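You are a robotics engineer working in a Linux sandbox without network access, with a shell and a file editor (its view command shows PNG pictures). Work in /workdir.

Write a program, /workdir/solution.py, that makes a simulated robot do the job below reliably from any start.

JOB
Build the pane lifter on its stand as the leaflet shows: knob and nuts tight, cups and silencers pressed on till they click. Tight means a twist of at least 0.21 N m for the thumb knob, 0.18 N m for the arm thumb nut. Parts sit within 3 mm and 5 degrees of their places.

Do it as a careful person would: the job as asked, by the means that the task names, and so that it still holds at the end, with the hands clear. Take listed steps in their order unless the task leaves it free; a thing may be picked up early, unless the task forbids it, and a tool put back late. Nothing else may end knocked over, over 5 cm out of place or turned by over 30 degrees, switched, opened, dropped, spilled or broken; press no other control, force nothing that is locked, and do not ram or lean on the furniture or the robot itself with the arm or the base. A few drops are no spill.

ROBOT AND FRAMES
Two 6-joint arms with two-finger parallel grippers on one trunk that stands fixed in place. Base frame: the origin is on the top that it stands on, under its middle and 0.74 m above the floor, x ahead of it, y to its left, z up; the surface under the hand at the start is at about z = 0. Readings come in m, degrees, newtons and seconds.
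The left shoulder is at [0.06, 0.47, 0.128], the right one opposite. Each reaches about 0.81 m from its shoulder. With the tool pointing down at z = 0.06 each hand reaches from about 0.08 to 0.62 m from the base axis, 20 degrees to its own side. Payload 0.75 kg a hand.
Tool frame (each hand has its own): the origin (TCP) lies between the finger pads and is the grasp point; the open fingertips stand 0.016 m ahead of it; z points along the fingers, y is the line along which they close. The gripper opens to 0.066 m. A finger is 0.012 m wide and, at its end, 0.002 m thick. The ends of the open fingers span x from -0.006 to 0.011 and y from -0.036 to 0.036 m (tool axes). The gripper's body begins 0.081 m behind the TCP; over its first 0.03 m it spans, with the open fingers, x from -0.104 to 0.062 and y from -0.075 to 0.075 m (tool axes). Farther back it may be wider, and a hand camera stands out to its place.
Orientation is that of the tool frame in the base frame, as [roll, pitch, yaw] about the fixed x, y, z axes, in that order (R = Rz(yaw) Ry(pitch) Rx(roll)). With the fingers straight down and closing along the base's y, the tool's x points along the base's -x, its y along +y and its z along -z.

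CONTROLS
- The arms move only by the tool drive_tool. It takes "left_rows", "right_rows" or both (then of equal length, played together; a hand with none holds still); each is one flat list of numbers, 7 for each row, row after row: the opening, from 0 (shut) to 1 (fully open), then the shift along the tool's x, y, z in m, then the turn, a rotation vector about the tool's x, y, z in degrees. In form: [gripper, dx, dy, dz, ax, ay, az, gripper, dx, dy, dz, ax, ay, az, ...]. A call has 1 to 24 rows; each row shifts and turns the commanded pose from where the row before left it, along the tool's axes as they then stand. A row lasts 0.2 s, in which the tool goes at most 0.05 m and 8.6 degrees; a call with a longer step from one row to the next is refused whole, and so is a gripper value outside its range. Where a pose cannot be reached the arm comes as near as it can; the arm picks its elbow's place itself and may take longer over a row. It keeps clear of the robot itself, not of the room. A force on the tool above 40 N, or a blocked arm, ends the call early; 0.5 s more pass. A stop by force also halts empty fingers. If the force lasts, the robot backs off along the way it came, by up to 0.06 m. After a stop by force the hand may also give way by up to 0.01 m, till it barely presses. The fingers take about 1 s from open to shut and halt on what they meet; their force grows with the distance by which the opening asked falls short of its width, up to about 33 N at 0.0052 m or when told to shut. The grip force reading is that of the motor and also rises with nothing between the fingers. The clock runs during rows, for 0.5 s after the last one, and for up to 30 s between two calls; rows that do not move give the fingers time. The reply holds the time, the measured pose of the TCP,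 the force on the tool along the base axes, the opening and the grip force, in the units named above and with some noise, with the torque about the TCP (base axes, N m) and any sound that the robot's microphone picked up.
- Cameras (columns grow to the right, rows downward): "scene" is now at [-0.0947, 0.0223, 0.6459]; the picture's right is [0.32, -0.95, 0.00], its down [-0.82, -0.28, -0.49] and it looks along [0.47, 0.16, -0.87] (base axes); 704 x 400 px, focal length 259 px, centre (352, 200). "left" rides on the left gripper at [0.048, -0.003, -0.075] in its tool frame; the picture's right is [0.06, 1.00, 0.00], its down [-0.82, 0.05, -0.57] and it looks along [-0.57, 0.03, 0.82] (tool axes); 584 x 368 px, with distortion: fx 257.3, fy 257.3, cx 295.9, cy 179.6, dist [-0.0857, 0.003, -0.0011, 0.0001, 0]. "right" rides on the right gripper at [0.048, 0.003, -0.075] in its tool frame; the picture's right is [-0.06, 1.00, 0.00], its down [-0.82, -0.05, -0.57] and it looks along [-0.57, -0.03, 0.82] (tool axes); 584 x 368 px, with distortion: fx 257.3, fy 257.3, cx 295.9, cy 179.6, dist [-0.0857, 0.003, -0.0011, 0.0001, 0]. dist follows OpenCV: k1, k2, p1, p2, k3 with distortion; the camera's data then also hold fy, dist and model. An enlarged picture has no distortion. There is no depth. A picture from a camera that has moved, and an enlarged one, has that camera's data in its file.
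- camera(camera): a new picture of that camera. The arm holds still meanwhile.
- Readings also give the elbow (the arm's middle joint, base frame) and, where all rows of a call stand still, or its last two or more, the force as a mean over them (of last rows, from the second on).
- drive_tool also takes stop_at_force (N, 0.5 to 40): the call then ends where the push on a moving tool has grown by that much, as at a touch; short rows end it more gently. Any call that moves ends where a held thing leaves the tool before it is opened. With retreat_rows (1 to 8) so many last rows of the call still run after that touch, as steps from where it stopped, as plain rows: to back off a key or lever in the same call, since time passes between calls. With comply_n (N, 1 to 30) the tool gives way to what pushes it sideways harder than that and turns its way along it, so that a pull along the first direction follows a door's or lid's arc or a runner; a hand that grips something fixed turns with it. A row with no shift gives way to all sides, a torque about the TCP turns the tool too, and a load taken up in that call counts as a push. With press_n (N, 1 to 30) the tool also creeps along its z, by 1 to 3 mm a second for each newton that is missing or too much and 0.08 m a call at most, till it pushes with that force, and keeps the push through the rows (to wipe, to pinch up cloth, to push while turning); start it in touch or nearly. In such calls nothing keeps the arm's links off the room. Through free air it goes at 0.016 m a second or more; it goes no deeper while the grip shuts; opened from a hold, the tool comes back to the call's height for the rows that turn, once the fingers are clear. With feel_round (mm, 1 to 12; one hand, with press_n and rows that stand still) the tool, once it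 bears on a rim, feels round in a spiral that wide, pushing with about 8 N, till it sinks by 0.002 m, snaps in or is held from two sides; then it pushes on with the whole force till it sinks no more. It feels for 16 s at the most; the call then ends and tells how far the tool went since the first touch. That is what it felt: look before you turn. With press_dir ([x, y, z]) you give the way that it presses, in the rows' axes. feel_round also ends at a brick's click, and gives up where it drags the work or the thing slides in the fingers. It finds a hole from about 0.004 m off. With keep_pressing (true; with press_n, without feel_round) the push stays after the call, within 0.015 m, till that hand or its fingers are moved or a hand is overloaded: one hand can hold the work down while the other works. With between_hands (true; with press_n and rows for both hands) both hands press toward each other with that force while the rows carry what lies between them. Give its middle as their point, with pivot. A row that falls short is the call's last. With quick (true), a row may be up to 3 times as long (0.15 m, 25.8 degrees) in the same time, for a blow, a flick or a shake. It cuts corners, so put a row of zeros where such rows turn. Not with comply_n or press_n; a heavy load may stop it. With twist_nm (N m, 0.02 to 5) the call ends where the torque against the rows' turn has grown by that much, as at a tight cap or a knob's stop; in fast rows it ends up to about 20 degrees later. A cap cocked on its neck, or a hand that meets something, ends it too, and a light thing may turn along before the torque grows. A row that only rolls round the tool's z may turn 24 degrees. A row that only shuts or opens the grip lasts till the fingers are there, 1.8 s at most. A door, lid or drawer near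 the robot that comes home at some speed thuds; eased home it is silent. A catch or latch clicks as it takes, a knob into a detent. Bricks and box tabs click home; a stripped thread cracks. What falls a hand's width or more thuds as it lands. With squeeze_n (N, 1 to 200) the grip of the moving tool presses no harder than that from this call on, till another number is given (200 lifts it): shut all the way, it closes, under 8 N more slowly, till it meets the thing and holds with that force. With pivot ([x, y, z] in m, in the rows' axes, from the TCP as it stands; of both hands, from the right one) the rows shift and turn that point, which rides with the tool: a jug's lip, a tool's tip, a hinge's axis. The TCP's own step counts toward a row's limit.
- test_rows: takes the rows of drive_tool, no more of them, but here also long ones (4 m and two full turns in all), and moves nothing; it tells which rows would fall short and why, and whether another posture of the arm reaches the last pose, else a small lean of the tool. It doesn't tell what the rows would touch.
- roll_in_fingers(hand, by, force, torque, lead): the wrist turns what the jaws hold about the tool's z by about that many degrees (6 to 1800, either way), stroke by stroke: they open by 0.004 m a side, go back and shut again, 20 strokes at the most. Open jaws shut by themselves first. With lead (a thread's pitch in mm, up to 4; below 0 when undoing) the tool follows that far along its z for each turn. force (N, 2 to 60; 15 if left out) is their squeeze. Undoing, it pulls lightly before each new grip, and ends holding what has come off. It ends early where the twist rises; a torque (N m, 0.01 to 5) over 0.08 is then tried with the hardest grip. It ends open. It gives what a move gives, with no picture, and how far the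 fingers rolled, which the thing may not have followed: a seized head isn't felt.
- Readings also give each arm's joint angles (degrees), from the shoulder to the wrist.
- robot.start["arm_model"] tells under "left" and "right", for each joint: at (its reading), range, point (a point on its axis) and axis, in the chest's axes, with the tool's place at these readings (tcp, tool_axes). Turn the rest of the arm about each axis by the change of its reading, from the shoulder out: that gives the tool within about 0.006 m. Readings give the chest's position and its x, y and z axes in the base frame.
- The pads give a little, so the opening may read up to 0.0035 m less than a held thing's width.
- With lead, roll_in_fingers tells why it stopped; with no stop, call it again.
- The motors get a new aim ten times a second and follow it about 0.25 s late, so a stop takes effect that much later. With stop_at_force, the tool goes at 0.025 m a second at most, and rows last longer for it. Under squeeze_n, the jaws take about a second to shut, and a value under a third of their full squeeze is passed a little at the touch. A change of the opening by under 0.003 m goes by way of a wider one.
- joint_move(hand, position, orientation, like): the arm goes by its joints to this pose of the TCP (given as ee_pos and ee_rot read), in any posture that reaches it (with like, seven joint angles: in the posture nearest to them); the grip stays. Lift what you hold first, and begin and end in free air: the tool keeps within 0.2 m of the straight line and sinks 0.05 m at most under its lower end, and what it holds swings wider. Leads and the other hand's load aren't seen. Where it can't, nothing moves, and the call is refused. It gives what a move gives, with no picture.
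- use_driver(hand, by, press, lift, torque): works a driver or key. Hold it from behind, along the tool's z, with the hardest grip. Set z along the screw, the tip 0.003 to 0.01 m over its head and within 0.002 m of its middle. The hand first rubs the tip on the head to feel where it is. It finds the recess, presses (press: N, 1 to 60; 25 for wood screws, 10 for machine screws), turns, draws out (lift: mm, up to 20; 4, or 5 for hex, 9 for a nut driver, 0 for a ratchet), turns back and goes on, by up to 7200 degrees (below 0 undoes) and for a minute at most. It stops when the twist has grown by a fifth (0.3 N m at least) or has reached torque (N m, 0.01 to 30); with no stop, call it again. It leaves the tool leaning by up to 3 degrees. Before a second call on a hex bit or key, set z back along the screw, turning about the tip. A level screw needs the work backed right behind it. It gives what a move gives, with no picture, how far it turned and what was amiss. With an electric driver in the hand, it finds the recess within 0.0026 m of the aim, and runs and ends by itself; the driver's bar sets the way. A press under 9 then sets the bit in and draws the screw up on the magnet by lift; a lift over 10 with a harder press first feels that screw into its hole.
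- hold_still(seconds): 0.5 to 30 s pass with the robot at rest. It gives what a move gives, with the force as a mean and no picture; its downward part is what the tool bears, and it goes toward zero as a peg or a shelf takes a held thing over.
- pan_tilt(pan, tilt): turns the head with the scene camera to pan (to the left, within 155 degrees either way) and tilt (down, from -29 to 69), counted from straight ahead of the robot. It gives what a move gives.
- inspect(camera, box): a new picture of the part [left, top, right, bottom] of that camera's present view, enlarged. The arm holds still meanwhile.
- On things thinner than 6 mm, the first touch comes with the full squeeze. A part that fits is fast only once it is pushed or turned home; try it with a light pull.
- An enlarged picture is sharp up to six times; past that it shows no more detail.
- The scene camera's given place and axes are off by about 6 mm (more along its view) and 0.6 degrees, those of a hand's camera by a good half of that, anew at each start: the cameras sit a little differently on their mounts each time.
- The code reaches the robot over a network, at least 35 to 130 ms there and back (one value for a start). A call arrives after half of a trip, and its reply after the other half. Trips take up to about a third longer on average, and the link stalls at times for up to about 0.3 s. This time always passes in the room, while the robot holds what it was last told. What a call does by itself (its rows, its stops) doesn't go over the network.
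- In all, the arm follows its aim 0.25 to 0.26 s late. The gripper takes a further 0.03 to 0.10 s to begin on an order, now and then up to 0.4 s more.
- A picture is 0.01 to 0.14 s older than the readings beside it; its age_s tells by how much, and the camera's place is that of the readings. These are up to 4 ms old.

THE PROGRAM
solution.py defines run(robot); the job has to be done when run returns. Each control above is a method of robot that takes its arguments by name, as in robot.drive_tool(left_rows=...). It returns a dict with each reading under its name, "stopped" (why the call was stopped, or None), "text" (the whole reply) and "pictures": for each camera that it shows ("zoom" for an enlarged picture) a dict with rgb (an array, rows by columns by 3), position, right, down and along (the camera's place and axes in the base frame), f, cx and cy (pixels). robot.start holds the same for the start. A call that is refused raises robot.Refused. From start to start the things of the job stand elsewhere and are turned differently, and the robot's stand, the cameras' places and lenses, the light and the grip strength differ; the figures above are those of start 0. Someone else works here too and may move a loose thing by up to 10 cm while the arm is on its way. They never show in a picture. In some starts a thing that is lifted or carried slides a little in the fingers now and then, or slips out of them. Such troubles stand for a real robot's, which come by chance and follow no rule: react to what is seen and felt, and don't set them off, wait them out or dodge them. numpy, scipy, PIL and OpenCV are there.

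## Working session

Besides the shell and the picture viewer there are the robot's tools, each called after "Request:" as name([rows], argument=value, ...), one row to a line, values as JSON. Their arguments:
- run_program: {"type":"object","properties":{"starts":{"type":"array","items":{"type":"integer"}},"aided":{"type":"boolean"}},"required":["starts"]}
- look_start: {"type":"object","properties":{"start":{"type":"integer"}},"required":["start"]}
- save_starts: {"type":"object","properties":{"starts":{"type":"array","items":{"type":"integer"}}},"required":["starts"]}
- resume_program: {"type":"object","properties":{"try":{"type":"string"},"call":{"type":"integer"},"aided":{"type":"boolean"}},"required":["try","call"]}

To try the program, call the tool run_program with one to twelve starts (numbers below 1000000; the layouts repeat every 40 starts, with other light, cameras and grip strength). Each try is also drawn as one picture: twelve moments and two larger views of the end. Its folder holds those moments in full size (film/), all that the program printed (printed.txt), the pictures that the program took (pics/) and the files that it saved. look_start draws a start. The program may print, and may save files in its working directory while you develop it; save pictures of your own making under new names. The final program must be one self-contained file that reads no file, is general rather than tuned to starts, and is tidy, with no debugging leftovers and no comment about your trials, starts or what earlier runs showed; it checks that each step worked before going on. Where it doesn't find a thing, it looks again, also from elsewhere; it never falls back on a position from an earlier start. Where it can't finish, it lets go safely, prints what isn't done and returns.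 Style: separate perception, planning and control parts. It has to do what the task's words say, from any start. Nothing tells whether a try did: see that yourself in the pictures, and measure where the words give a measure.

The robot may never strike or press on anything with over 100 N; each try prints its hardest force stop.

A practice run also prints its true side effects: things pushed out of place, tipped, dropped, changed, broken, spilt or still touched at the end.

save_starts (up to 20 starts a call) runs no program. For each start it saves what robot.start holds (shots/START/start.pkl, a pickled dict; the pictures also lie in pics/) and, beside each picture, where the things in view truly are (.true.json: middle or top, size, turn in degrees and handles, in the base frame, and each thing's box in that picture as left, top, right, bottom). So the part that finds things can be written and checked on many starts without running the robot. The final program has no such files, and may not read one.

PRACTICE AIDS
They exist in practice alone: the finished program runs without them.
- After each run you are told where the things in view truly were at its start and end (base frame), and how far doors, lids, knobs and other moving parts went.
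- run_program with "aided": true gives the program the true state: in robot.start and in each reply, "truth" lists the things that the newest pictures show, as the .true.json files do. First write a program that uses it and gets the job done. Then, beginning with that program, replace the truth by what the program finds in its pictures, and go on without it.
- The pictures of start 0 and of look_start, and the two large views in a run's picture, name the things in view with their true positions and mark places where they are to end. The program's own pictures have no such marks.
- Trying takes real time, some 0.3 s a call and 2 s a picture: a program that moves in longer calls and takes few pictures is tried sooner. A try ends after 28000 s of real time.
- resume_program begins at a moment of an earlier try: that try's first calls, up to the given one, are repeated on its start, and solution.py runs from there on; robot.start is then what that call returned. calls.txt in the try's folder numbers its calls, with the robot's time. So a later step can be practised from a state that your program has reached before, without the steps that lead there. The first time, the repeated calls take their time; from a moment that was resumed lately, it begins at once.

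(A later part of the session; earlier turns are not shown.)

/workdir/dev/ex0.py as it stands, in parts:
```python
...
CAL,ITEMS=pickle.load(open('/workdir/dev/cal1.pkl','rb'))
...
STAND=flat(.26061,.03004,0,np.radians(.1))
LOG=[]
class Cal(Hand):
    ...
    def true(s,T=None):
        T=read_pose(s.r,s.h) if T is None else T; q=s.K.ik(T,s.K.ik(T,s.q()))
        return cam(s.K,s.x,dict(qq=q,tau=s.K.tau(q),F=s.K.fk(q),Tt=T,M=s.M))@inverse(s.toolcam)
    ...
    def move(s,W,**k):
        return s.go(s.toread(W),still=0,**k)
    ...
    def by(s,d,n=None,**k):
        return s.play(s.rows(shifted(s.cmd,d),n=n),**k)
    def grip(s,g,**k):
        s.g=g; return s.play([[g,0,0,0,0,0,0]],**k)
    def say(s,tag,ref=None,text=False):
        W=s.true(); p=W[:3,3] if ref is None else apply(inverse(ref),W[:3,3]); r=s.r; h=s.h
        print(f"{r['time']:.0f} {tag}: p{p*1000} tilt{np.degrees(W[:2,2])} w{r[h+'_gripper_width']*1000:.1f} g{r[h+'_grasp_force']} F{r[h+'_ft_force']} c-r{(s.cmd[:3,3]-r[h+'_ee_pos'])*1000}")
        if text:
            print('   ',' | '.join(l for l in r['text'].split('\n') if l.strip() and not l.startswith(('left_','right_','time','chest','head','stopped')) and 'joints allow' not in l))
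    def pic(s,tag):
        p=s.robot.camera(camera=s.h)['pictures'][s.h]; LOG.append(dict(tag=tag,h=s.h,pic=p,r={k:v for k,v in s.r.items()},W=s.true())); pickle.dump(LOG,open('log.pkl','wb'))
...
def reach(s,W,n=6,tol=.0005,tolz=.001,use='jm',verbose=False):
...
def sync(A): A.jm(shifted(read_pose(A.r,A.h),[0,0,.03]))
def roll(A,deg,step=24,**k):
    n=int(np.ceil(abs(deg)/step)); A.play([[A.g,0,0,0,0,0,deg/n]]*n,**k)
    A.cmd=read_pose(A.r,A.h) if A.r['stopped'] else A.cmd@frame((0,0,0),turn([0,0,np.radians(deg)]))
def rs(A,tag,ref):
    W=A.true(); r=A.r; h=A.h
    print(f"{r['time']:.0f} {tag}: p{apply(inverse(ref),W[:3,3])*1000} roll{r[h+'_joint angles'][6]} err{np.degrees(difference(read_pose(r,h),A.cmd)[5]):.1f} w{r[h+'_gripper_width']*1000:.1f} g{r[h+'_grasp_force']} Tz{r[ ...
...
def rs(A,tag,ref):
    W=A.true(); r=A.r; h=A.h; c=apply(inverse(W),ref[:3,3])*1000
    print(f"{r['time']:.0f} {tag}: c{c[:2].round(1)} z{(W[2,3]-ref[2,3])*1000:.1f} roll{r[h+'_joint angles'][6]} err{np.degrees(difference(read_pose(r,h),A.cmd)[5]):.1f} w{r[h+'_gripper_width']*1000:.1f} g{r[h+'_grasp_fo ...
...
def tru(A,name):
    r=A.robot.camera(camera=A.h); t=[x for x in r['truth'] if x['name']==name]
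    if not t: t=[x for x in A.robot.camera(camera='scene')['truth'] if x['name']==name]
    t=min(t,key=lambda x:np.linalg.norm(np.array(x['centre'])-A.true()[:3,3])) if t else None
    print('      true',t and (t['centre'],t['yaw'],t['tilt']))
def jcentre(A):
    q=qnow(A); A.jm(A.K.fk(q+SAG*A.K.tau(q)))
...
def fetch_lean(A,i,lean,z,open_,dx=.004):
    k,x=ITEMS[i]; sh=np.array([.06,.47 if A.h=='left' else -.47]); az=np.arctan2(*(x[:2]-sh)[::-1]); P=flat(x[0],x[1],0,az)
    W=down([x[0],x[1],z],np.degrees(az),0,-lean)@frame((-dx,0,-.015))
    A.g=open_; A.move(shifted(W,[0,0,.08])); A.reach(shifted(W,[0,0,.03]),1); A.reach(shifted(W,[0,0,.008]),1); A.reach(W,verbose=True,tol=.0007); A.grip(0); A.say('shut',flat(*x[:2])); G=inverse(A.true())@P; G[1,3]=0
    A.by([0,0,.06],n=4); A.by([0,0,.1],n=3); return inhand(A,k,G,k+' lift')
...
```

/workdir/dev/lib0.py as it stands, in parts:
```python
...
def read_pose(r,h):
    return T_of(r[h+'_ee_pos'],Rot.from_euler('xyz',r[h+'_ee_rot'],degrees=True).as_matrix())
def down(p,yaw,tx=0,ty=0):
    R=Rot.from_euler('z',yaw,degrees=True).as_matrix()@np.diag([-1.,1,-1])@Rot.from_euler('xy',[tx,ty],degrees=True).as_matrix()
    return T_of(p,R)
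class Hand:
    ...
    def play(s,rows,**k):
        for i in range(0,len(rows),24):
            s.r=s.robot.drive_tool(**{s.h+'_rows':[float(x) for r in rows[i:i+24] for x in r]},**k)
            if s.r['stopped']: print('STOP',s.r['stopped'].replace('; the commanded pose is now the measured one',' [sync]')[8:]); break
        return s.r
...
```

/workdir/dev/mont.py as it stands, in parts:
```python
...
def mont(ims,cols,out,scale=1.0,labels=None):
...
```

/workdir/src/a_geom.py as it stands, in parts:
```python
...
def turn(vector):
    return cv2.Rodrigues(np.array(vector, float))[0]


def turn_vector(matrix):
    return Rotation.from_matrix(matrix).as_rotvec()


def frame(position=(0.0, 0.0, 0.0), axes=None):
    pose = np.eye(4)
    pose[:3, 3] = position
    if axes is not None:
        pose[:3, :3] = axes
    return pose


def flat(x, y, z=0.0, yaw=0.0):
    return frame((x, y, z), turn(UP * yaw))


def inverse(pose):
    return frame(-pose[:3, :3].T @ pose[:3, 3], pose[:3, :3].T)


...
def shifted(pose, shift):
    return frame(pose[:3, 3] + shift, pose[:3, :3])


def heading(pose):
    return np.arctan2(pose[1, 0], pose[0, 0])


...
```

```bash
cd /workdir; cat dev/kin0.py dev/view0.py dev/shapes0.py dev/show.py dev/mont.py; cat runs/022_start1/calls.txt | tail -20; tail -40 runs/023_start1/printed.txt
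```

```text
from shapes0 import *
from scipy.optimize import least_squares
import pickle
np.set_printoptions(precision=2,suppress=True,linewidth=180)
IDX=[0,1,3,4,5,6]
def read_pose(r,h): return frame(r[h+'_ee_pos'],Rotation.from_euler('xyz',r[h+'_ee_rot'],degrees=True).as_matrix())
class Kin:
    def __init__(s,m):
        s.at=np.radians(m['at'])[IDX]; s.pt=np.array(m['point'])[IDX]+[0,0,.128]; s.ax=unit(np.array(m['axis'])[IDX])
        s.T0=frame(np.array(m['tcp'])+[0,0,.128],Rotation.from_matrix(np.array(m['tool_axes']).T).as_matrix())
    def fk(s,q,full=False):
        T=np.eye(4); P=[];A=[]
        for j in range(6):
            P.append(T[:3,:3]@s.pt[j]+T[:3,3]); A.append(T[:3,:3]@s.ax[j])
            R=turn(s.ax[j]*(q[j]-s.at[j])); T=T@frame(s.pt[j]-R@s.pt[j],R)
        T=T@s.T0
        return (T,np.array(P),np.array(A)) if full else T
    def jac(s,q):
        T,P,A=s.fk(q,True); return np.r_[np.cross(A,T[:3,3]-P).T,A.T]
    def ik(s,T,q):
        for _ in range(6):
            F=s.fk(q); q=q+np.linalg.solve(s.jac(q),np.r_[T[:3,3]-F[:3,3],turn_vector(T[:3,:3]@F[:3,:3].T)])
        return q
    def tau(s,q):
        T,P,A=s.fk(q,True)
        ms=[(1,(P[1]+P[2])/2,0.8),(2,(P[2]+P[3])/2,0.3),(3,(P[3]+P[4])/2,0.4),(4,(P[4]+P[5])/2,0.1),(5,T[:3,3]-0.1*T[:3,2],0.7)]
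        return np.array([sum(A[j]@np.cross(c-P[j],[0,0,-9.81*m]) for k,c,m in ms if k>=j) for j in range(6)])
def prep(e,K):
    h=e['h']; e['qq']=np.radians(e['r'][h+'_joint angles'])[IDX]; e['Tt']=read_pose(e['r'],h); e['F']=K.fk(e['qq']); e['tau']=K.tau(e['qq'])
    e['M']=inverse(e['Tt'])@View(e['pic']).pose
def cam(K,x,e):
    D=K.fk(e['qq']+x[:6]+x[12:18]*e['tau'])@inverse(e['F'])
    return nudge(x[18:24])@D@e['Tt']@nudge(x[6:12])@e['M']
def fit(K,E,sig,fs=2):
    def f(x): return np.r_[np.concatenate([e['L']@difference(e['C'],cam(K,x,e)) for e in E]),x/sig]
    return least_squares(f,np.zeros(len(sig)),x_scale=sig,loss='soft_l1',f_scale=fs)
def report(x): return f"dq {np.degrees(x[:6])} mount {x[6:9]*1000} {np.degrees(x[9:12])} c {np.degrees(x[12:18])} base {x[18:21]*1000} {np.degrees(x[21:24])}"
import sys; sys.path.insert(0,'/workdir/src'); sys.path.insert(0,'/workdir/dev')
from a_geom import *
class View:
    OFF=0.5
    def __init__(s,p):
        s.rgb=p['rgb']; s.f=p['f']; s.c=np.array([p['cx'],p['cy']])-s.OFF; s.dist=np.array(p['dist']) if 'dist' in p else np.zeros(5)
        s.pose=frame(p['position'],Rotation.from_matrix(np.c_[p['right'],p['down'],p['along']]).as_matrix())
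        s.size=np.array(s.rgb.shape[1::-1])
        im=np.sqrt(cv2.GaussianBlur(s.rgb.astype(np.float32),(0,0),0.8)+6)
        m=im.mean(2,keepdims=True); s.feat=(m+2.0*(im-m)).astype(np.float32)
    def project(s,P):
        x=P[:,:2]/np.maximum(P[:,2:],1e-3); k1,k2,p1,p2,k3=s.dist
        r2=np.minimum((x*x).sum(1),3.0); a,b=x.T; k=1+r2*(k1+r2*(k2+r2*k3))
        return np.c_[a*k+2*p1*a*b+p2*(r2+2*a*a), b*k+p1*(r2+2*b*b)+2*p2*a*b]*s.f+s.c
    def rays(s,u):
        u=np.atleast_2d(u).astype(float); x=(u-s.c)/s.f
        for _ in range(8): x=x+(u-s.project(np.c_[x,np.ones(len(x))]))/s.f
        return np.c_[x,np.ones(len(x))]
    def match(s,u,n,rng):
        steps=np.arange(-np.ceil(rng)-1,np.ceil(rng)+1.01,0.5); t=np.c_[-n[:,1],n[:,0]]
        prof=0
        for k in(-1.2,0,1.2):
            g=(u[:,None]+steps[None,:,None]*n[:,None]+k*t[:,None]).astype(np.float32)
            prof=prof+cv2.remap(s.feat,g[...,0],g[...,1],cv2.INTER_CUBIC,borderMode=cv2.BORDER_REPLICATE)/3
        G=np.linalg.norm(prof[:,2:]-prof[:,:-2],axis=2); st=steps[1:-1]
        pk=np.zeros_like(G,bool); pk[:,1:-1]=(G[:,1:-1]>=G[:,2:])&(G[:,1:-1]>G[:,:-2])
        sc=np.where(pk,G/(G+0.8),0)*np.exp(-0.5*(st/(rng*0.7))**2)
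        i=np.clip(sc.argmax(1),1,len(st)-2); r=np.arange(len(u)); a,b,c=G[r,i-1],G[r,i],G[r,i+1]
        off=st[i]+0.25*np.clip((a-c)/np.minimum(a-2*b+c,-1e-6),-1,1)
        w=np.where(sc.max(1)>0,np.clip((b-0.15)/0.6,0,1),0)
        return off,w
def samples(v,C,bodies,i,pitch=4,mask=None):
    sh,T=bodies[i]; M=inverse(C)@T; eye=inverse(M)[:3,3]
    P,Tn=sh.edges(eye,pitch/v.f)
    Pc=apply(M,P); u=v.project(Pc)
    ok=(Pc[:,2]>0.02)&(u>3).all(1)&(u<v.size-4).all(1)
    W=apply(T,P)
    for j,(s2,T2) in enumerate(bodies):
        if j!=i and ok.any():
            I=inverse(T2); ok[ok]&=~s2.hides(apply(I,C[:3,3]),apply(I,W[ok]),-0.0001)
    if mask is not None: ok[ok]&=~mask[u[ok,1].astype(int),u[ok,0].astype(int)]
    P,Tn,Pc,u=P[ok],Tn[ok],Pc[ok],u[ok]
    d=unit(v.project(Pc+1e-4*Tn@M[:3,:3].T)-u)
    return P,u,np.c_[d[:,1],-d[:,0]]
from view0 import *
PAR=dict(
 sl=dict(r=9,h=24,ri=4.5),
 si=dict(r=8,h=31,zb=8.5,rs=4,ch=1),
 kn=dict(r=15.6,h=19,zb=7,rh=10,ri=4.5),
 nu=dict(r=12.8,h=16,zb=7,rh=9,ri=3.3),
 cu=dict(r=20,h=31,hl=1.5,rn=10,zn=19,rb=14,zb=14.5,zc=11,rc=10),
 st=dict(a=60,b=75,t=6,sa=48,sb=63,sr=4.8,sh=1,si=2,l0=-54.5,l1=-39.5,lb=40,rp=20,rd=34,z0=34,z1=48.5,rs=3.8,zs=92,py=22,rpin=2.5,zpin=66,tp=3),
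 be=dict(a=118,b=16,t=11,r0=4.5,py=22,r1=3,sx=98,rs=3,zs=36,x0=79.5,x1=85,x2=111,x3=117.5,hr=4),
 ej=dict(a=53,b=16,t=22,r0=4.5,py=22,r1=3,sx=41,r2=4.3),
 ar=dict(a=73,b=12,t=11,r0=3.3,px=60,rp=4,zp=50,rw=9,tw=3),
 ho=dict(a=15,b=45,t=12,py=26,r=4.5,sr=4),
)
def make(k,p):
    S=Shape(); globals().update({'_'+a:b for a,b in p.items()})
    if k=='sl': S.cone(0,0,0,_h,_r).ring(0,0,_h,_ri)
    if k=='si': S.cone(0,0,0,_zb,_rs,rims=(1,0)).cone(0,0,_zb,_h-_ch,_r,rims=(1,0)).cone(0,0,_h-_ch,_h,_r,_r-_ch,rims=(1,0),sides=False)
    if k in('kn','nu'): S.cone(0,0,0,_zb,_rh,rims=(0,0)).cone(0,0,_zb,_h,_r).ring(0,0,_h,_ri)
    if k=='cu':
        S.cone(0,0,0,_zc,_rc,rims=(1,0)).cone(0,0,_zc,_zb,_rn,_rb,rims=(0,1)).cone(0,0,_zb,_zn,_rb,_rn,rims=(0,0)).cone(0,0,_zn,_h-_hl,_rn,_r,rims=(0,0)).cone(0,0,_h-_hl,_h,_r,rims=(0,1),sides=False)
    if k=='st':
        S.box(-_a,_a,-_b,_b,0,_t)
        for i in(-1,1):
            for j in(-1,1): S.ring(i*_sa,j*_sb,_t+_sh,_sr).ring(i*_sa,j*_sb,_t+_sh,_si)
            S.cone(0,i*_py,_z1,_zpin-_tp,_rpin,rims=(0,0)).cone(0,i*_py,_zpin-_tp,_zpin,_rpin,1.4,rims=(0,1),sides=False)
        S.outline([(_l0,-_lb,_t),(_l1,-_lb,_t),(_l1,_lb,_t),(_l0,_lb,_t)])
        S.cone(0,0,_t,_z0,_rp,rims=(0,0),sides=False).cone(0,0,_z0,_z1,_rd).cone(0,0,_z1,_zs-0.8,_rs,rims=(0,0)).cone(0,0,_zs-0.8,_zs,_rs,_rs-.8,rims=(0,1),sides=False)
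    if k=='be':
        S.box(-_a,_a,-_b,_b,0,_t).ring(0,0,_t,_r0)
        for i in(-1,1):
            S.ring(i*_py,0,_t,_r1).cone(i*_sx,0,_t,_zs,_rs,rims=(0,1))
            S.box(i*_x0,i*_x1,-_b,_b,_t,_t+_hr,foot=False).box(i*_x2,i*_x3,-_b,_b,_t,_t+_hr,foot=False)
    if k=='ej':
        S.box(-_a,_a,-_b,_b,0,_t).ring(0,0,_t,_r0)
        for i in(-1,1): S.ring(i*_py,0,_t,_r1).ring(i*_sx,0,_t,_r2)
    if k=='ar':
        S.box(-_b,_b,-_a,_a,0,_t).ring(0,0,_t,_r0)
        for i in(-1,1): S.cone(0,i*_px,_t,_t+_tw,_rw,sides=False).cone(0,i*_px,_t+_tw,_zp,_rp,rims=(0,1))
    if k=='ho':
        S.box(-_a,_a,-_b,_b,0,_t).ring(0,0,_t,_sr)
        for i in(-1,1): S.ring(0,i*_py,_t,_r)
    return S
KEY={'beam':'be','ejector':'ej','arm':'ar','sleeve':'sl','knob':'kn','nut':'nu','silencer':'si','cup':'cu'}
def score_maps(v,spread):
    gx=cv2.Sobel(v.feat,cv2.CV_32F,1,0)/8; gy=cv2.Sobel(v.feat,cv2.CV_32F,0,1)/8
    xx,xy,yy=(gx*gx).sum(2),(gx*gy).sum(2),(gy*gy).sum(2); tot=xx+yy+1e-9
    out=[]
    for k in range(8):
        c,s=np.cos(k*np.pi/8),np.sin(k*np.pi/8); e=np.maximum(c*c*xx+2*c*s*xy+s*s*yy,0)
        m=(e/(e+0.15)*(e/tot)**4).astype(np.float32)
        out.append(cv2.GaussianBlur(cv2.dilate(m,np.ones((spread,spread))),(0,0),spread/3))
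    return np.array(out)
def jac_cam(v,Pc):
    J=np.zeros((len(Pc),2,6)); u=v.project(Pc)
    D=np.stack([(v.project(Pc+1e-6*e)-u)/1e-6 for e in np.eye(3)],2)
    J[:,:,:3]=-D; J[:,:,3:]=-np.cross(Pc[:,None],D)
    return J
def coarse(v,C,bodies,Cov,step=3,mask=None):
    S=[samples(v,C,bodies,i,6,mask) for i in range(len(bodies))]
    Pc=np.vstack([apply(inverse(C)@b[1],s[0]) for b,s in zip(bodies,S)]); u=np.vstack([s[1] for s in S]); n=np.vstack([s[2] for s in S])
    if len(u)>400: k=np.random.default_rng(0).choice(len(u),400,replace=False); Pc,u,n=Pc[k],u[k],n[k]
    L=np.linalg.cholesky(Cov); A=jac_cam(v,Pc).reshape(-1,6)@L
    U,sv,Vt=np.linalg.svd(A,full_matrices=False); px=sv/np.sqrt(len(u))
    g=[np.arange(-int(2.7*p/step),int(2.7*p/step)+1)*step/p for p in px[:3]]
    H=np.stack(np.meshgrid(*g),-1).reshape(-1,3); H=H[(H*H).sum(1)<9]
    M=score_maps(v,step); b=np.round(np.arctan2(n[:,1],n[:,0])/(np.pi/8)).astype(int)%8
    sc=[]
    for h in np.array_split(H,len(H)//2000+1):
        w=(u.ravel()+h@Vt[:3]@A.T).reshape(len(h),-1,2); w=np.clip(np.round(w).astype(int),0,v.size-1)
        sc.append(M[b,w[...,1],w[...,0]].mean(1))
    sc=np.concatenate(sc)-0.003*(H*H).sum(1)
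    return C@nudge(L@(H[sc.argmax()]@Vt[:3])),sc.max()
def refine(v,C,bodies,Cov,rngs=(8,5,3,2),mask=None):
    C0=C.copy(); I=np.linalg.inv(Cov)
    for rng in rngs:
        S=[samples(v,C,bodies,i,4,mask) for i in range(len(bodies))]
        W=np.vstack([apply(b[1],s[0]) for b,s in zip(bodies,S)]); u=np.vstack([s[1] for s in S]); n=np.vstack([s[2] for s in S])
        off,w=v.match(u,n,rng); tgt=u+n*off[:,None]
        for it in range(4):
            Pc=apply(inverse(C),W); r=((tgt-v.project(Pc))*n).sum(1); J=np.einsum('ni,nij->nj',n,jac_cam(v,Pc))
            ww=w/(1+(r/(rng/4))**2)**2
            C=C@nudge(np.linalg.solve(J.T@(J*ww[:,None])+I,J.T@(ww*r)+I@difference(C,C0)))
    return C,np.mean((np.abs(r)<1)&(w>0.3)),len(r)
def overlay(v,C,bodies,k=1):
    im=cv2.resize(v.rgb,None,fx=k,fy=k,interpolation=cv2.INTER_CUBIC)
    for i in range(len(bodies)):
        for x in samples(v,C,bodies,i,3)[1]: im[int((x[1]+.5)*k),int((x[0]+.5)*k)]=(255,0,255)
    return im
def finger_mask(views):
    g=np.max([cv2.GaussianBlur(v.rgb,(0,0),1).max(2) for v in views],0)
    return cv2.dilate((g<95).astype(np.uint8),np.ones((7,7)))>0
import sys,pickle; sys.path.insert(0,'/workdir/dev')
from mont import mont
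L=pickle.load(open(sys.argv[1]+'/log.pkl','rb'))
if len(sys.argv)>4: L=L[slice(*[int(x) if x else None for x in sys.argv[4].split(':')])]
mont([e['pic']['rgb'] for e in L],int(sys.argv[2]),'/workdir/pics/b.png',float(sys.argv[3]),[e['tag'] for e in L])
import sys
from PIL import Image, ImageDraw
def mont(ims,cols,out,scale=1.0,labels=None):
    ims=[Image.open(i) if isinstance(i,str) else Image.fromarray(i) for i in ims]
    w=int(max(i.width for i in ims)*scale);h=int(max(i.height for i in ims)*scale)
    W=Image.new('RGB',(w*cols,h*((len(ims)+cols-1)//cols)))
    for k,i in enumerate(ims):
        i=i.convert('RGB').resize((int(i.width*scale),int(i.height*scale)),Image.LANCZOS)
        if labels: ImageDraw.Draw(i).text((3,3),str(labels[k]),fill=(255,255,0))
        W.paste(i,((k%cols)*w,(k//cols)*h))
    W.save(out)
if __name__=='__main__':
    fs=sys.argv[4:]
    mont(fs,int(sys.argv[1]),sys.argv[3],float(sys.argv[2]),[f.split('/')[-1] for f in fs])
205 306.4 s joint_move
206 307.3 s joint_move
207 307.5 s camera
208 321.0 s drive_tool
209 321.2 s camera
210 322.3 s drive_tool
211 323.7 s drive_tool
212 323.9 s camera
213 325.9 s drive_tool
214 327.2 s drive_tool
215 328.3 s joint_move
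216 329.4 s joint_move
217 330.2 s joint_move
218 331.5 s drive_tool
219 333.0 s drive_tool
220 334.2 s drive_tool
221 334.3 s camera
222 337.5 s drive_tool
223 338.6 s joint_move
224 339.8 s joint_move
  reach 0.3/0.3
338 shut: p[ 0.43  1.15 19.94] tilt[  1.2  -14.65] w24.9 g26.9 F[0.0, -6.7, 5.5] c-r[-1.33 -2.77  7.87]
  nu lift inhand q0.90 origin [ 0.94  0.1  -0.04] rot [-0.02  1.89  0.  ]
  reach 0.7/0.0 0.8/-0.1 0.7/0.0 0.2/0.2
348 hover: p[ 0.23  0.03 16.25] tilt[  8.44 -14.09] w24.9 g27.1 F[5.2, -8.8, -0.1] c-r[-0.43 -1.36  9.44]
366 felt: p[ 0.6  -3.56  0.43] tilt[  9.16 -15.52] w23.7 g26.5 F[-4.6, 9.2, 7.5] c-r[0. 0. 0.]
    the left tool went since the first touch: [0.0017, -0.0028, -0.006]
  reach 0.4/-1.0
375 grip: c[3.7 1.1] z9.4 roll162.9 err0.1 w25.2 g27.3 Tz-0.07
376 turn: c[3.7 1.2] z9.4 roll161.3 err0.5 w25.2 g26.7 Tz0.1
377 back: c[3.3 0.9] z9.7 roll175.2 err48.5 w40.0 g0.1 Tz0.0
378 grip: c[3.3 1.1] z9.8 roll175.5 err48.8 w23.8 g27.1 Tz-0.01
      true ([0.26, 0.126, 0.088], -166.0, 0)
380 turn: c[3.3 1.2] z9.9 roll175.5 err38.7 w23.8 g26.9 Tz-0.02
382 back: c[3.4 3.2] z10.0 roll175.5 err58.9 w40.2 g0.0 Tz-0.02
  reach 0.8/-9.5 2.5/2.4 4.1/-13.3
397 grip: c[-10.7   0.7] z-3.5 roll-0.6 err-0.3 w18.9 g27.0 Tz-0.03
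STOP in row 7 (left hand): the held thing left the tool [sync]
399 turn: c[-14.3  20.6] z-0.4 roll-113.2 err0.0 w0.0 g20.6 Tz0.02
      true ([0.26, 0.127, 0.088], -154.0, 0)
```

View /workdir/start0/pics/000_scene.png

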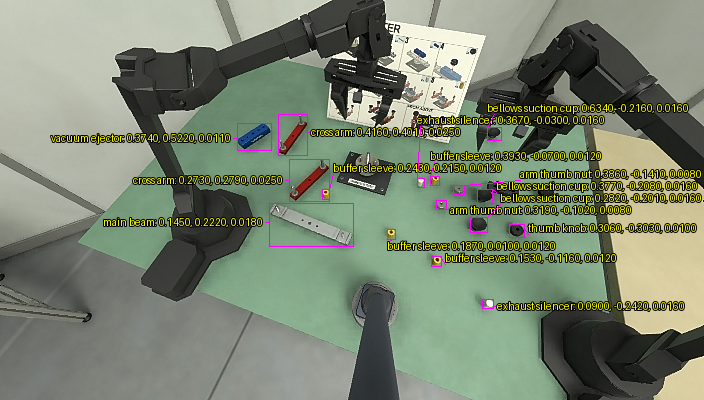

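```bash
cd /workdir; cat >> dev/ex0.py <<'EOF'
def high(A,W,z=.25):
    T=A.true(); 
    if T[2,3]<z: A.by([0,0,z-T[2,3]])
    A.move(frame([*W[:2,3],max(z,W[2,3])],W[:3,:3]))
def rollto(A,deg,**k):
    sg=-1 if A.h=='left' else 1
    roll(A,deg-sg*A.r[A.h+'_joint angles'][6],**k)
def regrip3(R,ref,wopen,z,back=-160,dx=.003):
    R.grip(wopen/.066); rollto(R,back); rs(R,'back',ref)
    W=R.true(); W=down([*ref[:2,3],z],np.degrees(heading(W))+180)@frame((-dx,0,0)); e=W[:3,3]-R.true()[:3,3]
    if np.hypot(*e[:2])>.0018 or abs(e[2])>.003: R.reach(W,3,tol=.001,tolz=.002,verbose=True); jcentre(R)
    R.grip(0,squeeze_n=200); rs(R,'grip',ref)
EOF
python3 - <<'EOF'
import sys; sys.path.insert(0,'/workdir/dev')
from ex0 import *
for i,(k,x) in enumerate(ITEMS): print(i,k,x*1000, 'dL %.3f dR %.3f'%(np.hypot(x[0]-.06,x[1]-.47),np.hypot(x[0]-.06,x[1]+.47)))
EOF
cat runs/022_start1/printed.txt | tail -30; ls runs/022_start1 runs/022_start1/film
```

```text
0 be [   52.08   272.85 -1976.74] dL 0.197 dR 0.743
1 ej [431.03 462.03 903.11] dL 0.371 dR 1.003
2 ar [ 225.31  225.22 1715.72] dL 0.295 dR 0.715
3 sl [ 278.98 -321.92 2164.21] dL 0.822 dR 0.264
4 sl [ 117.81  -34.17 2181.66] dL 0.507 dR 0.440
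5 ar [  353.04   363.22 -1637.85] dL 0.312 dR 0.883
6 sl [ 204.01 -438.95  104.72] dL 0.920 dR 0.147
7 sl [  382.03  -407.07 -2984.51] dL 0.934 dR 0.328
8 kn [ 201.7   -90.01 3089.23] dL 0.578 dR 0.406
9 nu [  514.97  -303.99 -2321.29] dL 0.898 dR 0.484
10 si [ 317.71  -71.18 1378.81] dL 0.599 dR 0.475
11 cu [ 143.77   44.79 2286.38] dL 0.433 dR 0.522
12 cu [ 381.94   40.1  2286.38] dL 0.537 dR 0.603
13 nu [  100.01  -106.71 -3106.69] dL 0.578 dR 0.365
14 si [ 214.42 -204.19 1919.86] dL 0.692 dR 0.307
15 cu [ 413.19  -99.03 -767.94] dL 0.670 dR 0.512
16 st [260.61  30.04   1.85] dL 0.484 dR 0.539
STOP in row 3 (left hand): it sank and bears again, or is held from two sides [sync]
321 felt: p[ 1.59 -1.52 -1.9 ] tilt[-0.8  -1.39] w23.5 g26.9 F[1.1, 0.4, 0.8] c-r[0. 0. 0.]
    the left tool went since the first touch: [-0.0021, 0.0034, -0.025]
322 open: p[ 1.59 -1.52 -1.8 ] tilt[-0.8  -1.39] w36.4 g0.0 F[-0.1, 0.7, 0.4] c-r[ 0.   0.  -0.1]
[ 0.01  0.17 -0.98]
  reach 1.1/1.3 0.4/-0.7
332 shut: p[-0.06  3.54 20.35] tilt[ 0.81 10.  ] w24.0 g26.8 F[-2.0, 2.0, 0.5] c-r[ 1.95 -0.79  3.09]
  lean lift inhand q0.72 origin [-1.84  2.95  3.88] rot [-4.56  0.46 -0.12]
Traceback (most recent call last):
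  File "solution.py", line 11, in run
    ref=place(L,STAND@flat(0,-.098,.062,-np.pi/2),G,'ar2',.024,err=(0,.001))
  File "/workdir/dev/ex0.py", line 92, in place
    A.move(shifted(V,[0,0,hover+.04])); A.reach(shifted(V,[0,0,hover+.012]),1); A.reach(shifted(V,[0,0,hover+.003]),verbose=True,use=use); A.say('hover',ref); A.pic(tag+' hover')
                                                                                ~~~~~~~^^^^^^^^^^^^^^^^^^^^^^^^^^^^^^^^^^^^^^^^^^^^^^^^^^
  File "/workdir/dev/ex0.py", line 77, in reach
    if use=='jm': jm(s,s.K.fk(aim))
                  ~~^^^^^^^^^^^^^^^
  File "/workdir/dev/ex0.py", line 66, in jm
    s.r=s.robot.joint_move(hand=s.h,position=[float(x) for x in T[:3,3]],orientation=[float(x) for x in Rotation.from_matrix(T[:3,:3]).as_euler('xyz',degrees=True)]); s.cmd=T.copy()
        ~~~~~~~~~~~~~~~~~~^^^^^^^^^^^^^^^^^^^^^^^^^^^^^^^^^^^^^^^^^^^^^^^^^^^^^^^^^^^^^^^^^^^^^^^^^^^^^^^^^^^^^^^^^^^^^^^^^^^^^^^^^^^^^^^^^^^^^^^^^^^^^^^^^^^^^^^^^^^
Refused: it found no way there; nothing moved
runs/022_start1:
calls.txt
film
film.png
log.pkl
pics
printed.txt
solution.py

runs/022_start1/film:
00_220s.png
01_232s.png
02_244s.png
03_244s.png
04_258s.png
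05_271s.png
06_286s.png
07_303s.png
08_321s.png
09_321s.png
10_339s.png
11_340s.png
```

```bash
cd /workdir; cat > solution.py <<'EOF'
import sys; sys.path.insert(0,'/workdir/dev')
from ex0 import *
def run(robot):
    L,R=Cal(robot,'left'),Cal(robot,'right'); sync(L); sync(R); high(L,down([.15,0,.25],-60))
    G=fetch_lean(L,13,15,.008,.6)
    P=STAND@flat(0,.098,.073,np.radians(-60)); high(L,P@inverse(G))
    W=P@inverse(G); ref=flat(*W[:3,3])
    L.reach(shifted(W,[0,0,.035]),1); L.reach(shifted(W,[0,0,.022]),1); L.reach(shifted(W,[0,0,.016]),verbose=True); L.say('hover',ref); L.pic('hover')
    L.play([[0,0,0,0,0,0,0]]*12,press_n=3,press_dir=[float(x) for x in -L.cmd[2,:3]]); L.cmd=read_pose(L.r,L.h); L.say('pressed',ref,True); L.pic('pressed'); tru(L,'arm thumb nut')
    L.grip(.6); L.say('open',ref); tru(L,'arm thumb nut'); sync(L); ref=STAND@flat(0,.098,.073+.009)
    z=ref[2,3]+.022; L.reach(down([*ref[:2,3],z+.02],-60+165),1); L.pic('rest'); L.reach(down([*ref[:2,3],z],-60+165)@frame((-.003,0,0)),verbose=True); jcentre(L); L.grip(0); rs(L,'grip',ref)
    for i in range(16):
        rollto(L,160,twist_nm=.1); rs(L,'turn',ref)
        if L.r['stopped']: break
        z-=.0009; regrip3(L,ref,.036,z)
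        if i%3==0: L.pic('grip'); tru(L,'arm thumb nut')
    tru(L,'arm thumb nut'); L.pic('end')
EOF
```

```text
(no output)
```

Request:
resume_program(try="runs/022_start1", call=211, aided=true)

```text
start 1: the program ran to its end; ended at 443 s after 75 calls; force stops 0; side effects: pl nut1 is still touched; picture: runs/024_start1/film.png
truly, at the start (base frame, m): main beam middle [0.052, 0.273, 0.018], turned -113.0 degrees; vacuum ejector middle [0.431, 0.462, 0.011], turned 52.0 degrees; cross arm middle [0.225, 0.225, 0.025], turned 98.0 degrees; buffer sleeve middle [0.279, -0.322, 0.012], turned 124.0 degrees; buffer sleeve middle [0.118, -0.034, 0.012], turned 125.0 degrees; cross arm middle [0.353, 0.363, 0.025], turned -94.0 degrees; buffer sleeve middle [0.204, -0.439, 0.012], turned 6.0 degrees; buffer sleeve middle [0.382, -0.407, 0.012], turned -171.0 degrees; thumb knob middle [0.202, -0.09, 0.01], turned 177.0 degrees; arm thumb nut middle [0.515, -0.304, 0.008], turned -133.0 degrees; exhaust silencer middle [0.318, -0.071, 0.016], turned 79.0 degrees; bellows suction cup middle [0.144, 0.045, 0.016], turned 131.0 degrees; bellows suction cup middle [0.382, 0.04, 0.016], turned 131.0 degrees; arm thumb nut middle [0.1, -0.107, 0.008], turned -178.0 degrees; exhaust silencer middle [0.214, -0.204, 0.016], turned 110.0 degrees; bellows suction cup middle [0.413, -0.099, 0.016], turned -44.0 degrees
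truly, at the end (base frame, m): main beam middle [0.26, 0.029, 0.068], turned -90.0 degrees; vacuum ejector middle [0.26, 0.031, 0.073], turned -88.0 degrees; cross arm middle [0.17, 0.093, 0.012], turned 112.0 degrees; buffer sleeve middle [0.279, -0.322, 0.012], turned 124.0 degrees; buffer sleeve middle [0.118, -0.034, 0.012], turned 125.0 degrees; cross arm middle [0.353, 0.363, 0.025], turned -94.0 degrees; buffer sleeve middle [0.204, -0.439, 0.012], turned 6.0 degrees; buffer sleeve middle [0.382, -0.407, 0.012], turned -171.0 degrees; thumb knob middle [0.26, 0.03, 0.093], turned -176.0 degrees; arm thumb nut middle [0.515, -0.304, 0.008], turned -133.0 degrees; exhaust silencer middle [0.318, -0.071, 0.016], turned 79.0 degrees; bellows suction cup middle [0.121, 0.036, 0.014], turned 121.0 degrees; bellows suction cup middle [0.382, 0.04, 0.016], turned 131.0 degrees; arm thumb nut middle [0.26, 0.126, 0.082], turned 152.0 degrees; exhaust silencer middle [0.214, -0.204, 0.016], turned 110.0 degrees; bellows suction cup middle [0.413, -0.099, 0.016], turned -44.0 degrees
  reach 0.9/-0.3 0.8/-1.1 1.8/2.9 1.6/1.9 2.3/-2.8 0.2/-0.9
341 shut: p[ 0.41 -0.31 23.74] tilt[  1.05 -14.96] w24.9 g27.2 F[-0.4, -3.6, 0.4] c-r[ 1.13 -8.3  29.18]
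  nu lift inhand q0.85 origin [-0.37  0.11  0.12] rot [-0.31 -1.57  0.09]
  reach 0.5/1.5 0.3/0.3
351 hover: p[ 0.09 -0.29 16.33] tilt[  6.5  -12.02] w24.9 g27.3 F[0.9, -0.1, 7.4] c-r[ 0.33 -0.5   0.33]
355 pressed: p[-0.09 -0.37 15.13] tilt[  6.51 -12.02] w24.9 g27.1 F[-0.3, 0.4, 6.4] c-r[0. 0. 0.]
    
      true ([0.261, 0.128, 0.097], -152.0, 1)
356 open: p[-0.19 -0.26 14.43] tilt[  6.49 -12.03] w39.7 g0.1 F[-0.5, -1.1, 5.2] c-r[ 0.1 -0.1  0.7]
      true ([0.26, 0.126, 0.088], -156.0, 0)
  reach 0.6/-0.7 0.6/-0.9 0.7/0.2 0.9/-0.4 0.4/0.6
367 grip: c[3.  1.3] z22.9 roll163.3 err-0.0 w24.4 g26.8 Tz-0.02
373 turn: c[3.  1.3] z22.7 roll-159.1 err0.7 w24.0 g26.7 Tz0.09
377 back: c[ 1.3 -0.5] z22.9 roll159.4 err-0.4 w35.7 g0.1 Tz0.03
378 grip: c[2.  1.4] z22.9 roll159.9 err0.1 w24.5 g27.1 Tz-0.03
      true ([0.26, 0.126, 0.087], -109.0, 0)
384 turn: c[1.3 1.1] z22.5 roll-160.0 err0.3 w23.7 g27.1 Tz0.02
389 back: c[1.7 0.6] z22.8 roll159.5 err-0.4 w35.6 g0.0 Tz0.04
390 grip: c[1.8 1.2] z22.8 roll159.7 err-0.2 w24.2 g26.8 Tz0.01
394 turn: c[1.4 1. ] z22.4 roll-159.3 err0.5 w23.8 g27.1 Tz0.07
399 back: c[1.4 0.4] z22.8 roll159.1 err-0.7 w35.6 g0.0 Tz-0.01
  reach 0.7/-0.3
402 grip: c[2.9 1.2] z18.8 roll158.2 err-0.0 w24.6 g27.2 Tz0.02
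408 turn: c[2.2 1.1] z18.7 roll-159.6 err0.2 w23.5 g27.0 Tz0.05
412 back: c[3.1 1.9] z19.0 roll159.9 err0.1 w35.6 g0.0 Tz0.0
  reach 1.0/0.1 0.4/0.2
416 grip: c[2.9 1.2] z18.8 roll159.9 err0.1 w24.3 g27.3 Tz0.01
      true ([0.26, 0.126, 0.085], -2.0, 0)
422 turn: c[2.6 1.1] z18.4 roll-159.6 err0.3 w23.8 g26.9 Tz0.07
426 back: c[2.6 0.4] z19.0 roll159.9 err-0.2 w35.8 g0.1 Tz0.04
427 grip: c[2.7 1.3] z18.8 roll160.0 err-0.0 w24.2 g27.2 Tz0.0
432 turn: c[2.8 1.1] z18.6 roll-159.3 err0.6 w23.7 g26.8 Tz0.01
437 back: c[2.2 0.2] z18.7 roll159.1 err-0.6 w35.9 g0.1 Tz0.02
438 grip: c[2.4 1.1] z18.9 roll159.6 err-0.1 w24.0 g26.7 Tz-0.03
STOP in row 13 (left hand): the torque grew by the amount asked [sync]
442 turn: c[2.  1.3] z18.7 roll-113.2 err0.0 w23.8 g26.8 Tz-0.25
      true ([0.26, 0.126, 0.082], 152.0, 0)
```

View /workdir/runs/024_start1/film.png

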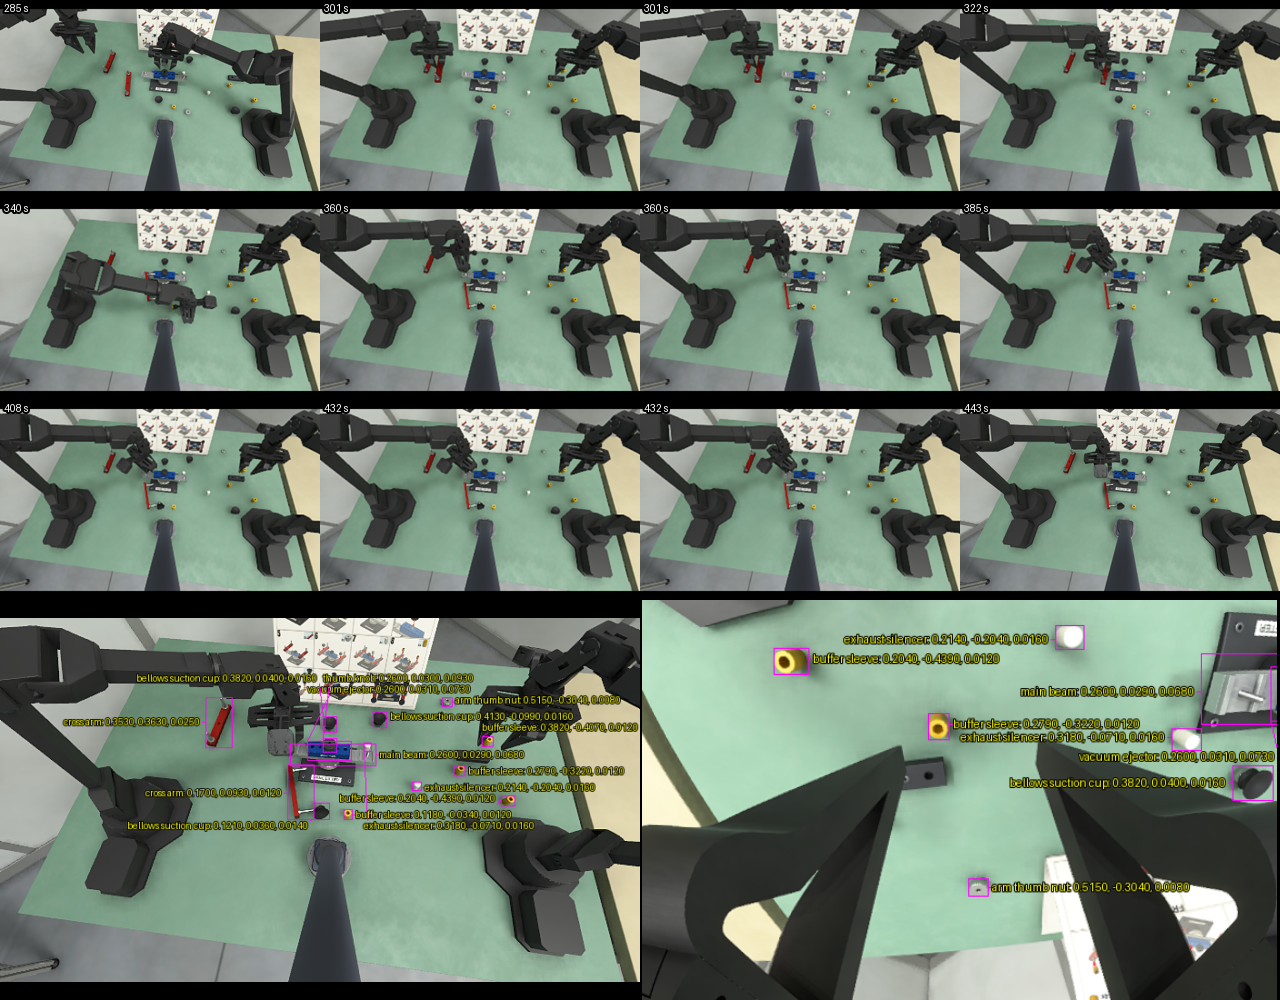

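```bash
cd /workdir; cat runs/022_start1/solution.py; sed -n 195,235p runs/024_start1/calls.txt; python3 dev/show.py runs/022_start1 3 0.8
```

```text
import sys; sys.path.insert(0,'/workdir/dev')
from ex0 import *
def run(robot):
    L,R=Cal(robot,'left'),Cal(robot,'right'); sync(R); sync(L); R.by([0,0,.05]); R.go(down([.25,-.3,.2],0))
    G=fetch(L,2,-90,.021,.65)
    ref=place(L,STAND@flat(0,.098,.062,np.pi/2),G,'ar',.024,err=(.001,0))
    leave(L,.55,ref,'ar'); L.go(down([.33,.35,.2],0))
    k,x=ITEMS[5]; P=flat(x[0],x[1],0,x[2]); W=down([x[0],x[1],.021],np.degrees(x[2])+90,-10,0)@frame((-.004,0,0)); print(W[:3,2])
    L.g=.6; L.move(shifted(W,[0,0,.06])); L.reach(shifted(W,[0,0,.02]),1); L.reach(W,verbose=True); L.grip(0); L.say('shut',P); G=inverse(L.true())@P
    L.by([0,0,.06],n=4); L.by([0,0,.1],n=3); G=inhand(L,k,G,'lean lift')
    ref=place(L,STAND@flat(0,-.098,.062,-np.pi/2),G,'ar2',.024,err=(0,.001))
    leave(L,.55,ref,'ar2'); L.go(down([.3,.35,.22],0))
    R.go(down([.48,-.3,.15],0))
    G=fetch(R,9,20,.015+.007,.6,rel=False,dx=.003)
    ref=place(R,STAND@flat(0,-.098,.073,np.radians(60)),G,'nu',.013,press=5,err=(0,0))
195 295.7 s joint_move
196 296.7 s joint_move
197 297.9 s drive_tool
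198 299.4 s drive_tool
199 300.6 s drive_tool
200 300.8 s camera
201 302.5 s drive_tool
202 303.5 s joint_move
203 304.5 s joint_move
204 305.4 s joint_move
205 306.3 s joint_move
206 307.2 s joint_move
207 307.4 s camera
208 322.0 s drive_tool
209 322.1 s camera
210 323.2 s drive_tool
211 324.7 s drive_tool
212 325.7 s joint_move
213 326.6 s joint_move
214 327.7 s drive_tool
215 330.1 s drive_tool
216 331.8 s drive_tool
217 332.9 s joint_move
218 334.0 s joint_move
219 334.9 s joint_move
220 335.8 s joint_move
221 336.7 s joint_move
222 337.6 s joint_move
223 338.6 s joint_move
224 339.5 s joint_move
225 340.7 s drive_tool
226 342.2 s drive_tool
227 343.4 s drive_tool
228 343.6 s camera
229 344.9 s drive_tool
230 347.3 s drive_tool
231 348.6 s joint_move
232 349.6 s joint_move
233 350.6 s joint_move
234 351.4 s joint_move
235 351.6 s camera
```

View /workdir/pics/b.png

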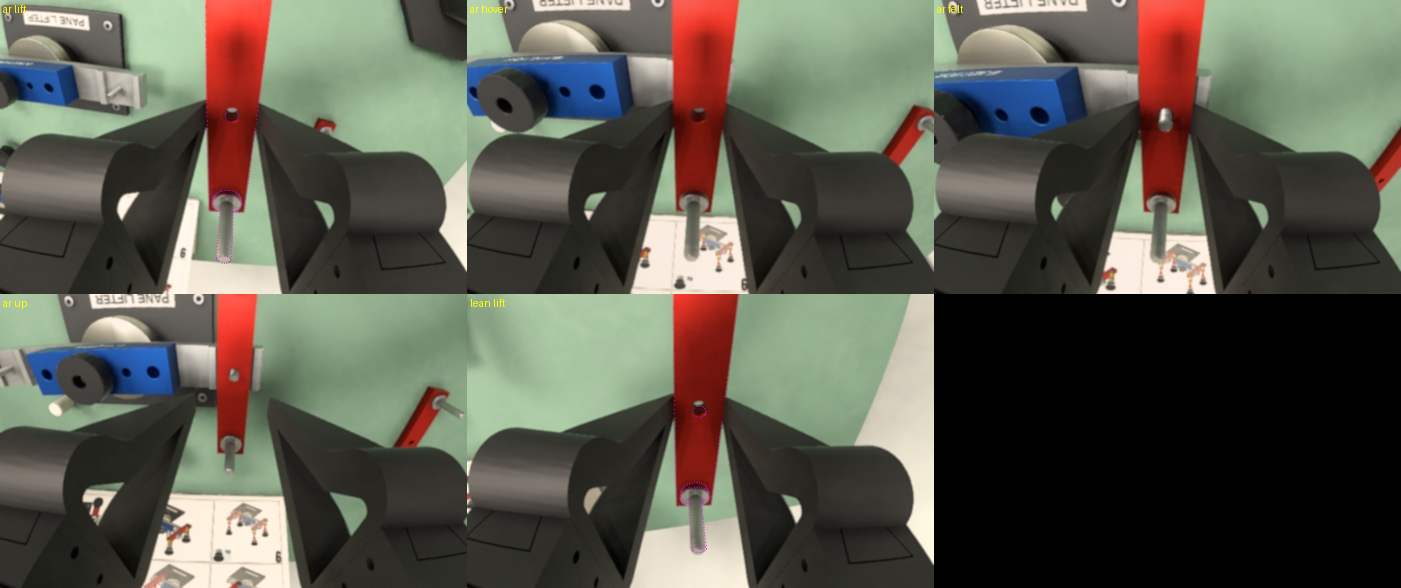

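```bash
cd /workdir; ls runs/024_start1/film; python3 - <<'EOF'
import sys,glob,pickle; sys.path.insert(0,'/workdir/dev')
from mont import mont
from PIL import Image
fs=sorted(glob.glob('runs/024_start1/film/*'))
L=pickle.load(open('runs/024_start1/log.pkl','rb'))
import numpy as np
ims=[np.array(Image.open(f).convert('RGB')) for f in fs[4:6]]+[e['pic']['rgb'] for e in L[:4]]
mont(ims,2,'pics/b.png',1.0)
EOF
```

```text
00_285s.png
01_301s.png
02_301s.png
03_322s.png
04_340s.png
05_360s.png
06_360s.png
07_385s.png
08_408s.png
09_432s.png
10_432s.png
11_443s.png
```

View /workdir/pics/b.png

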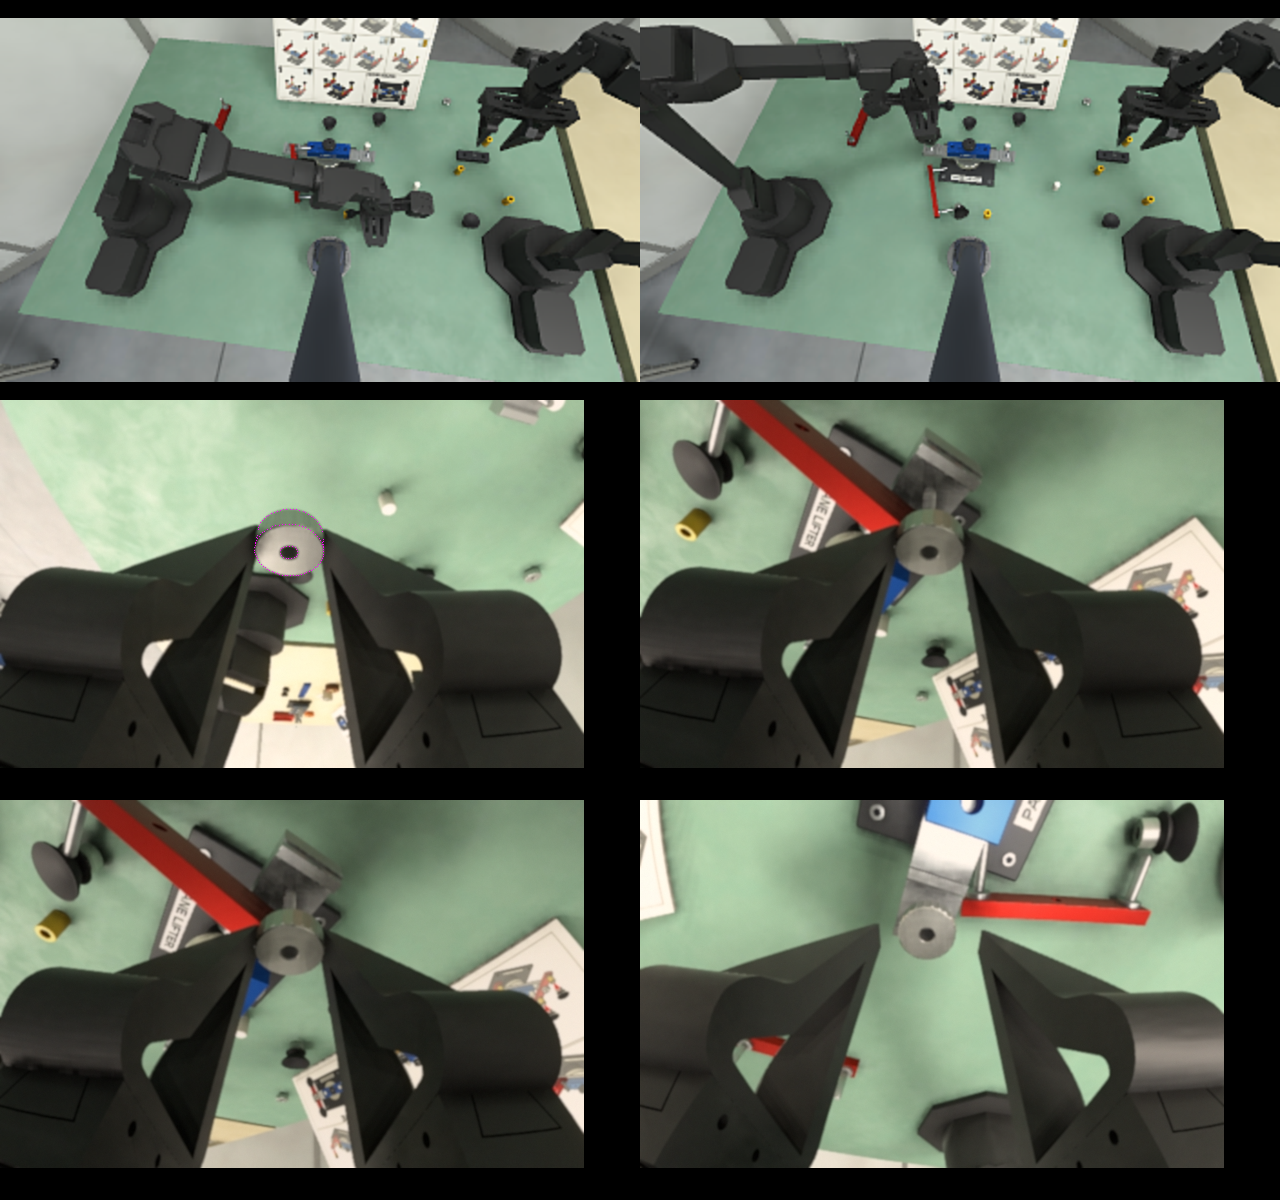

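```bash
cd /workdir; cat > solution.py <<'EOF'
import sys; sys.path.insert(0,'/workdir/dev')
from ex0 import *
def where(A,tag):
    r=A.robot.camera(camera='scene'); LOG.append(dict(tag=tag,pic=r['pictures']['scene'])); pickle.dump(LOG,open('log.pkl','wb'))
    print(tag,A.r['time'],A.true()[:3,3],[(x['centre'],x['tilt']) for x in r['truth'] if x['name']=='cross arm'],[(k,A.r[k]) for k in A.r if not k.startswith(('left','right','chest','head','pict','text','time','stopped','truth','arm_m'))])
def run(robot):
    L=Cal(robot,'left'); L.g=0; where(L,'a'); sync(L); where(L,'b')
    L.by([0,0,.05]); where(L,'c')
    G=inverse(down([0,0,.008],0,0,-15)@frame((-.004,0,-.015)))
    P=STAND@flat(0,.098,.073,np.radians(-60)); W=P@inverse(G); T=L.true()
    for s in (.25,.5,.75,1):
        L.move(frame(T[:3,3]*(1-s)+s*np.r_[W[:2,3],.25],T[:3,:3]@turn(s*turn_vector(T[:3,:3].T@W[:3,:3])))); where(L,'m%s'%s)
    for z in (.12,.09,.06,.035):
        L.reach(shifted(W,[0,0,z]),1); where(L,'z%s'%z)
EOF
```

```text
(no output)
```

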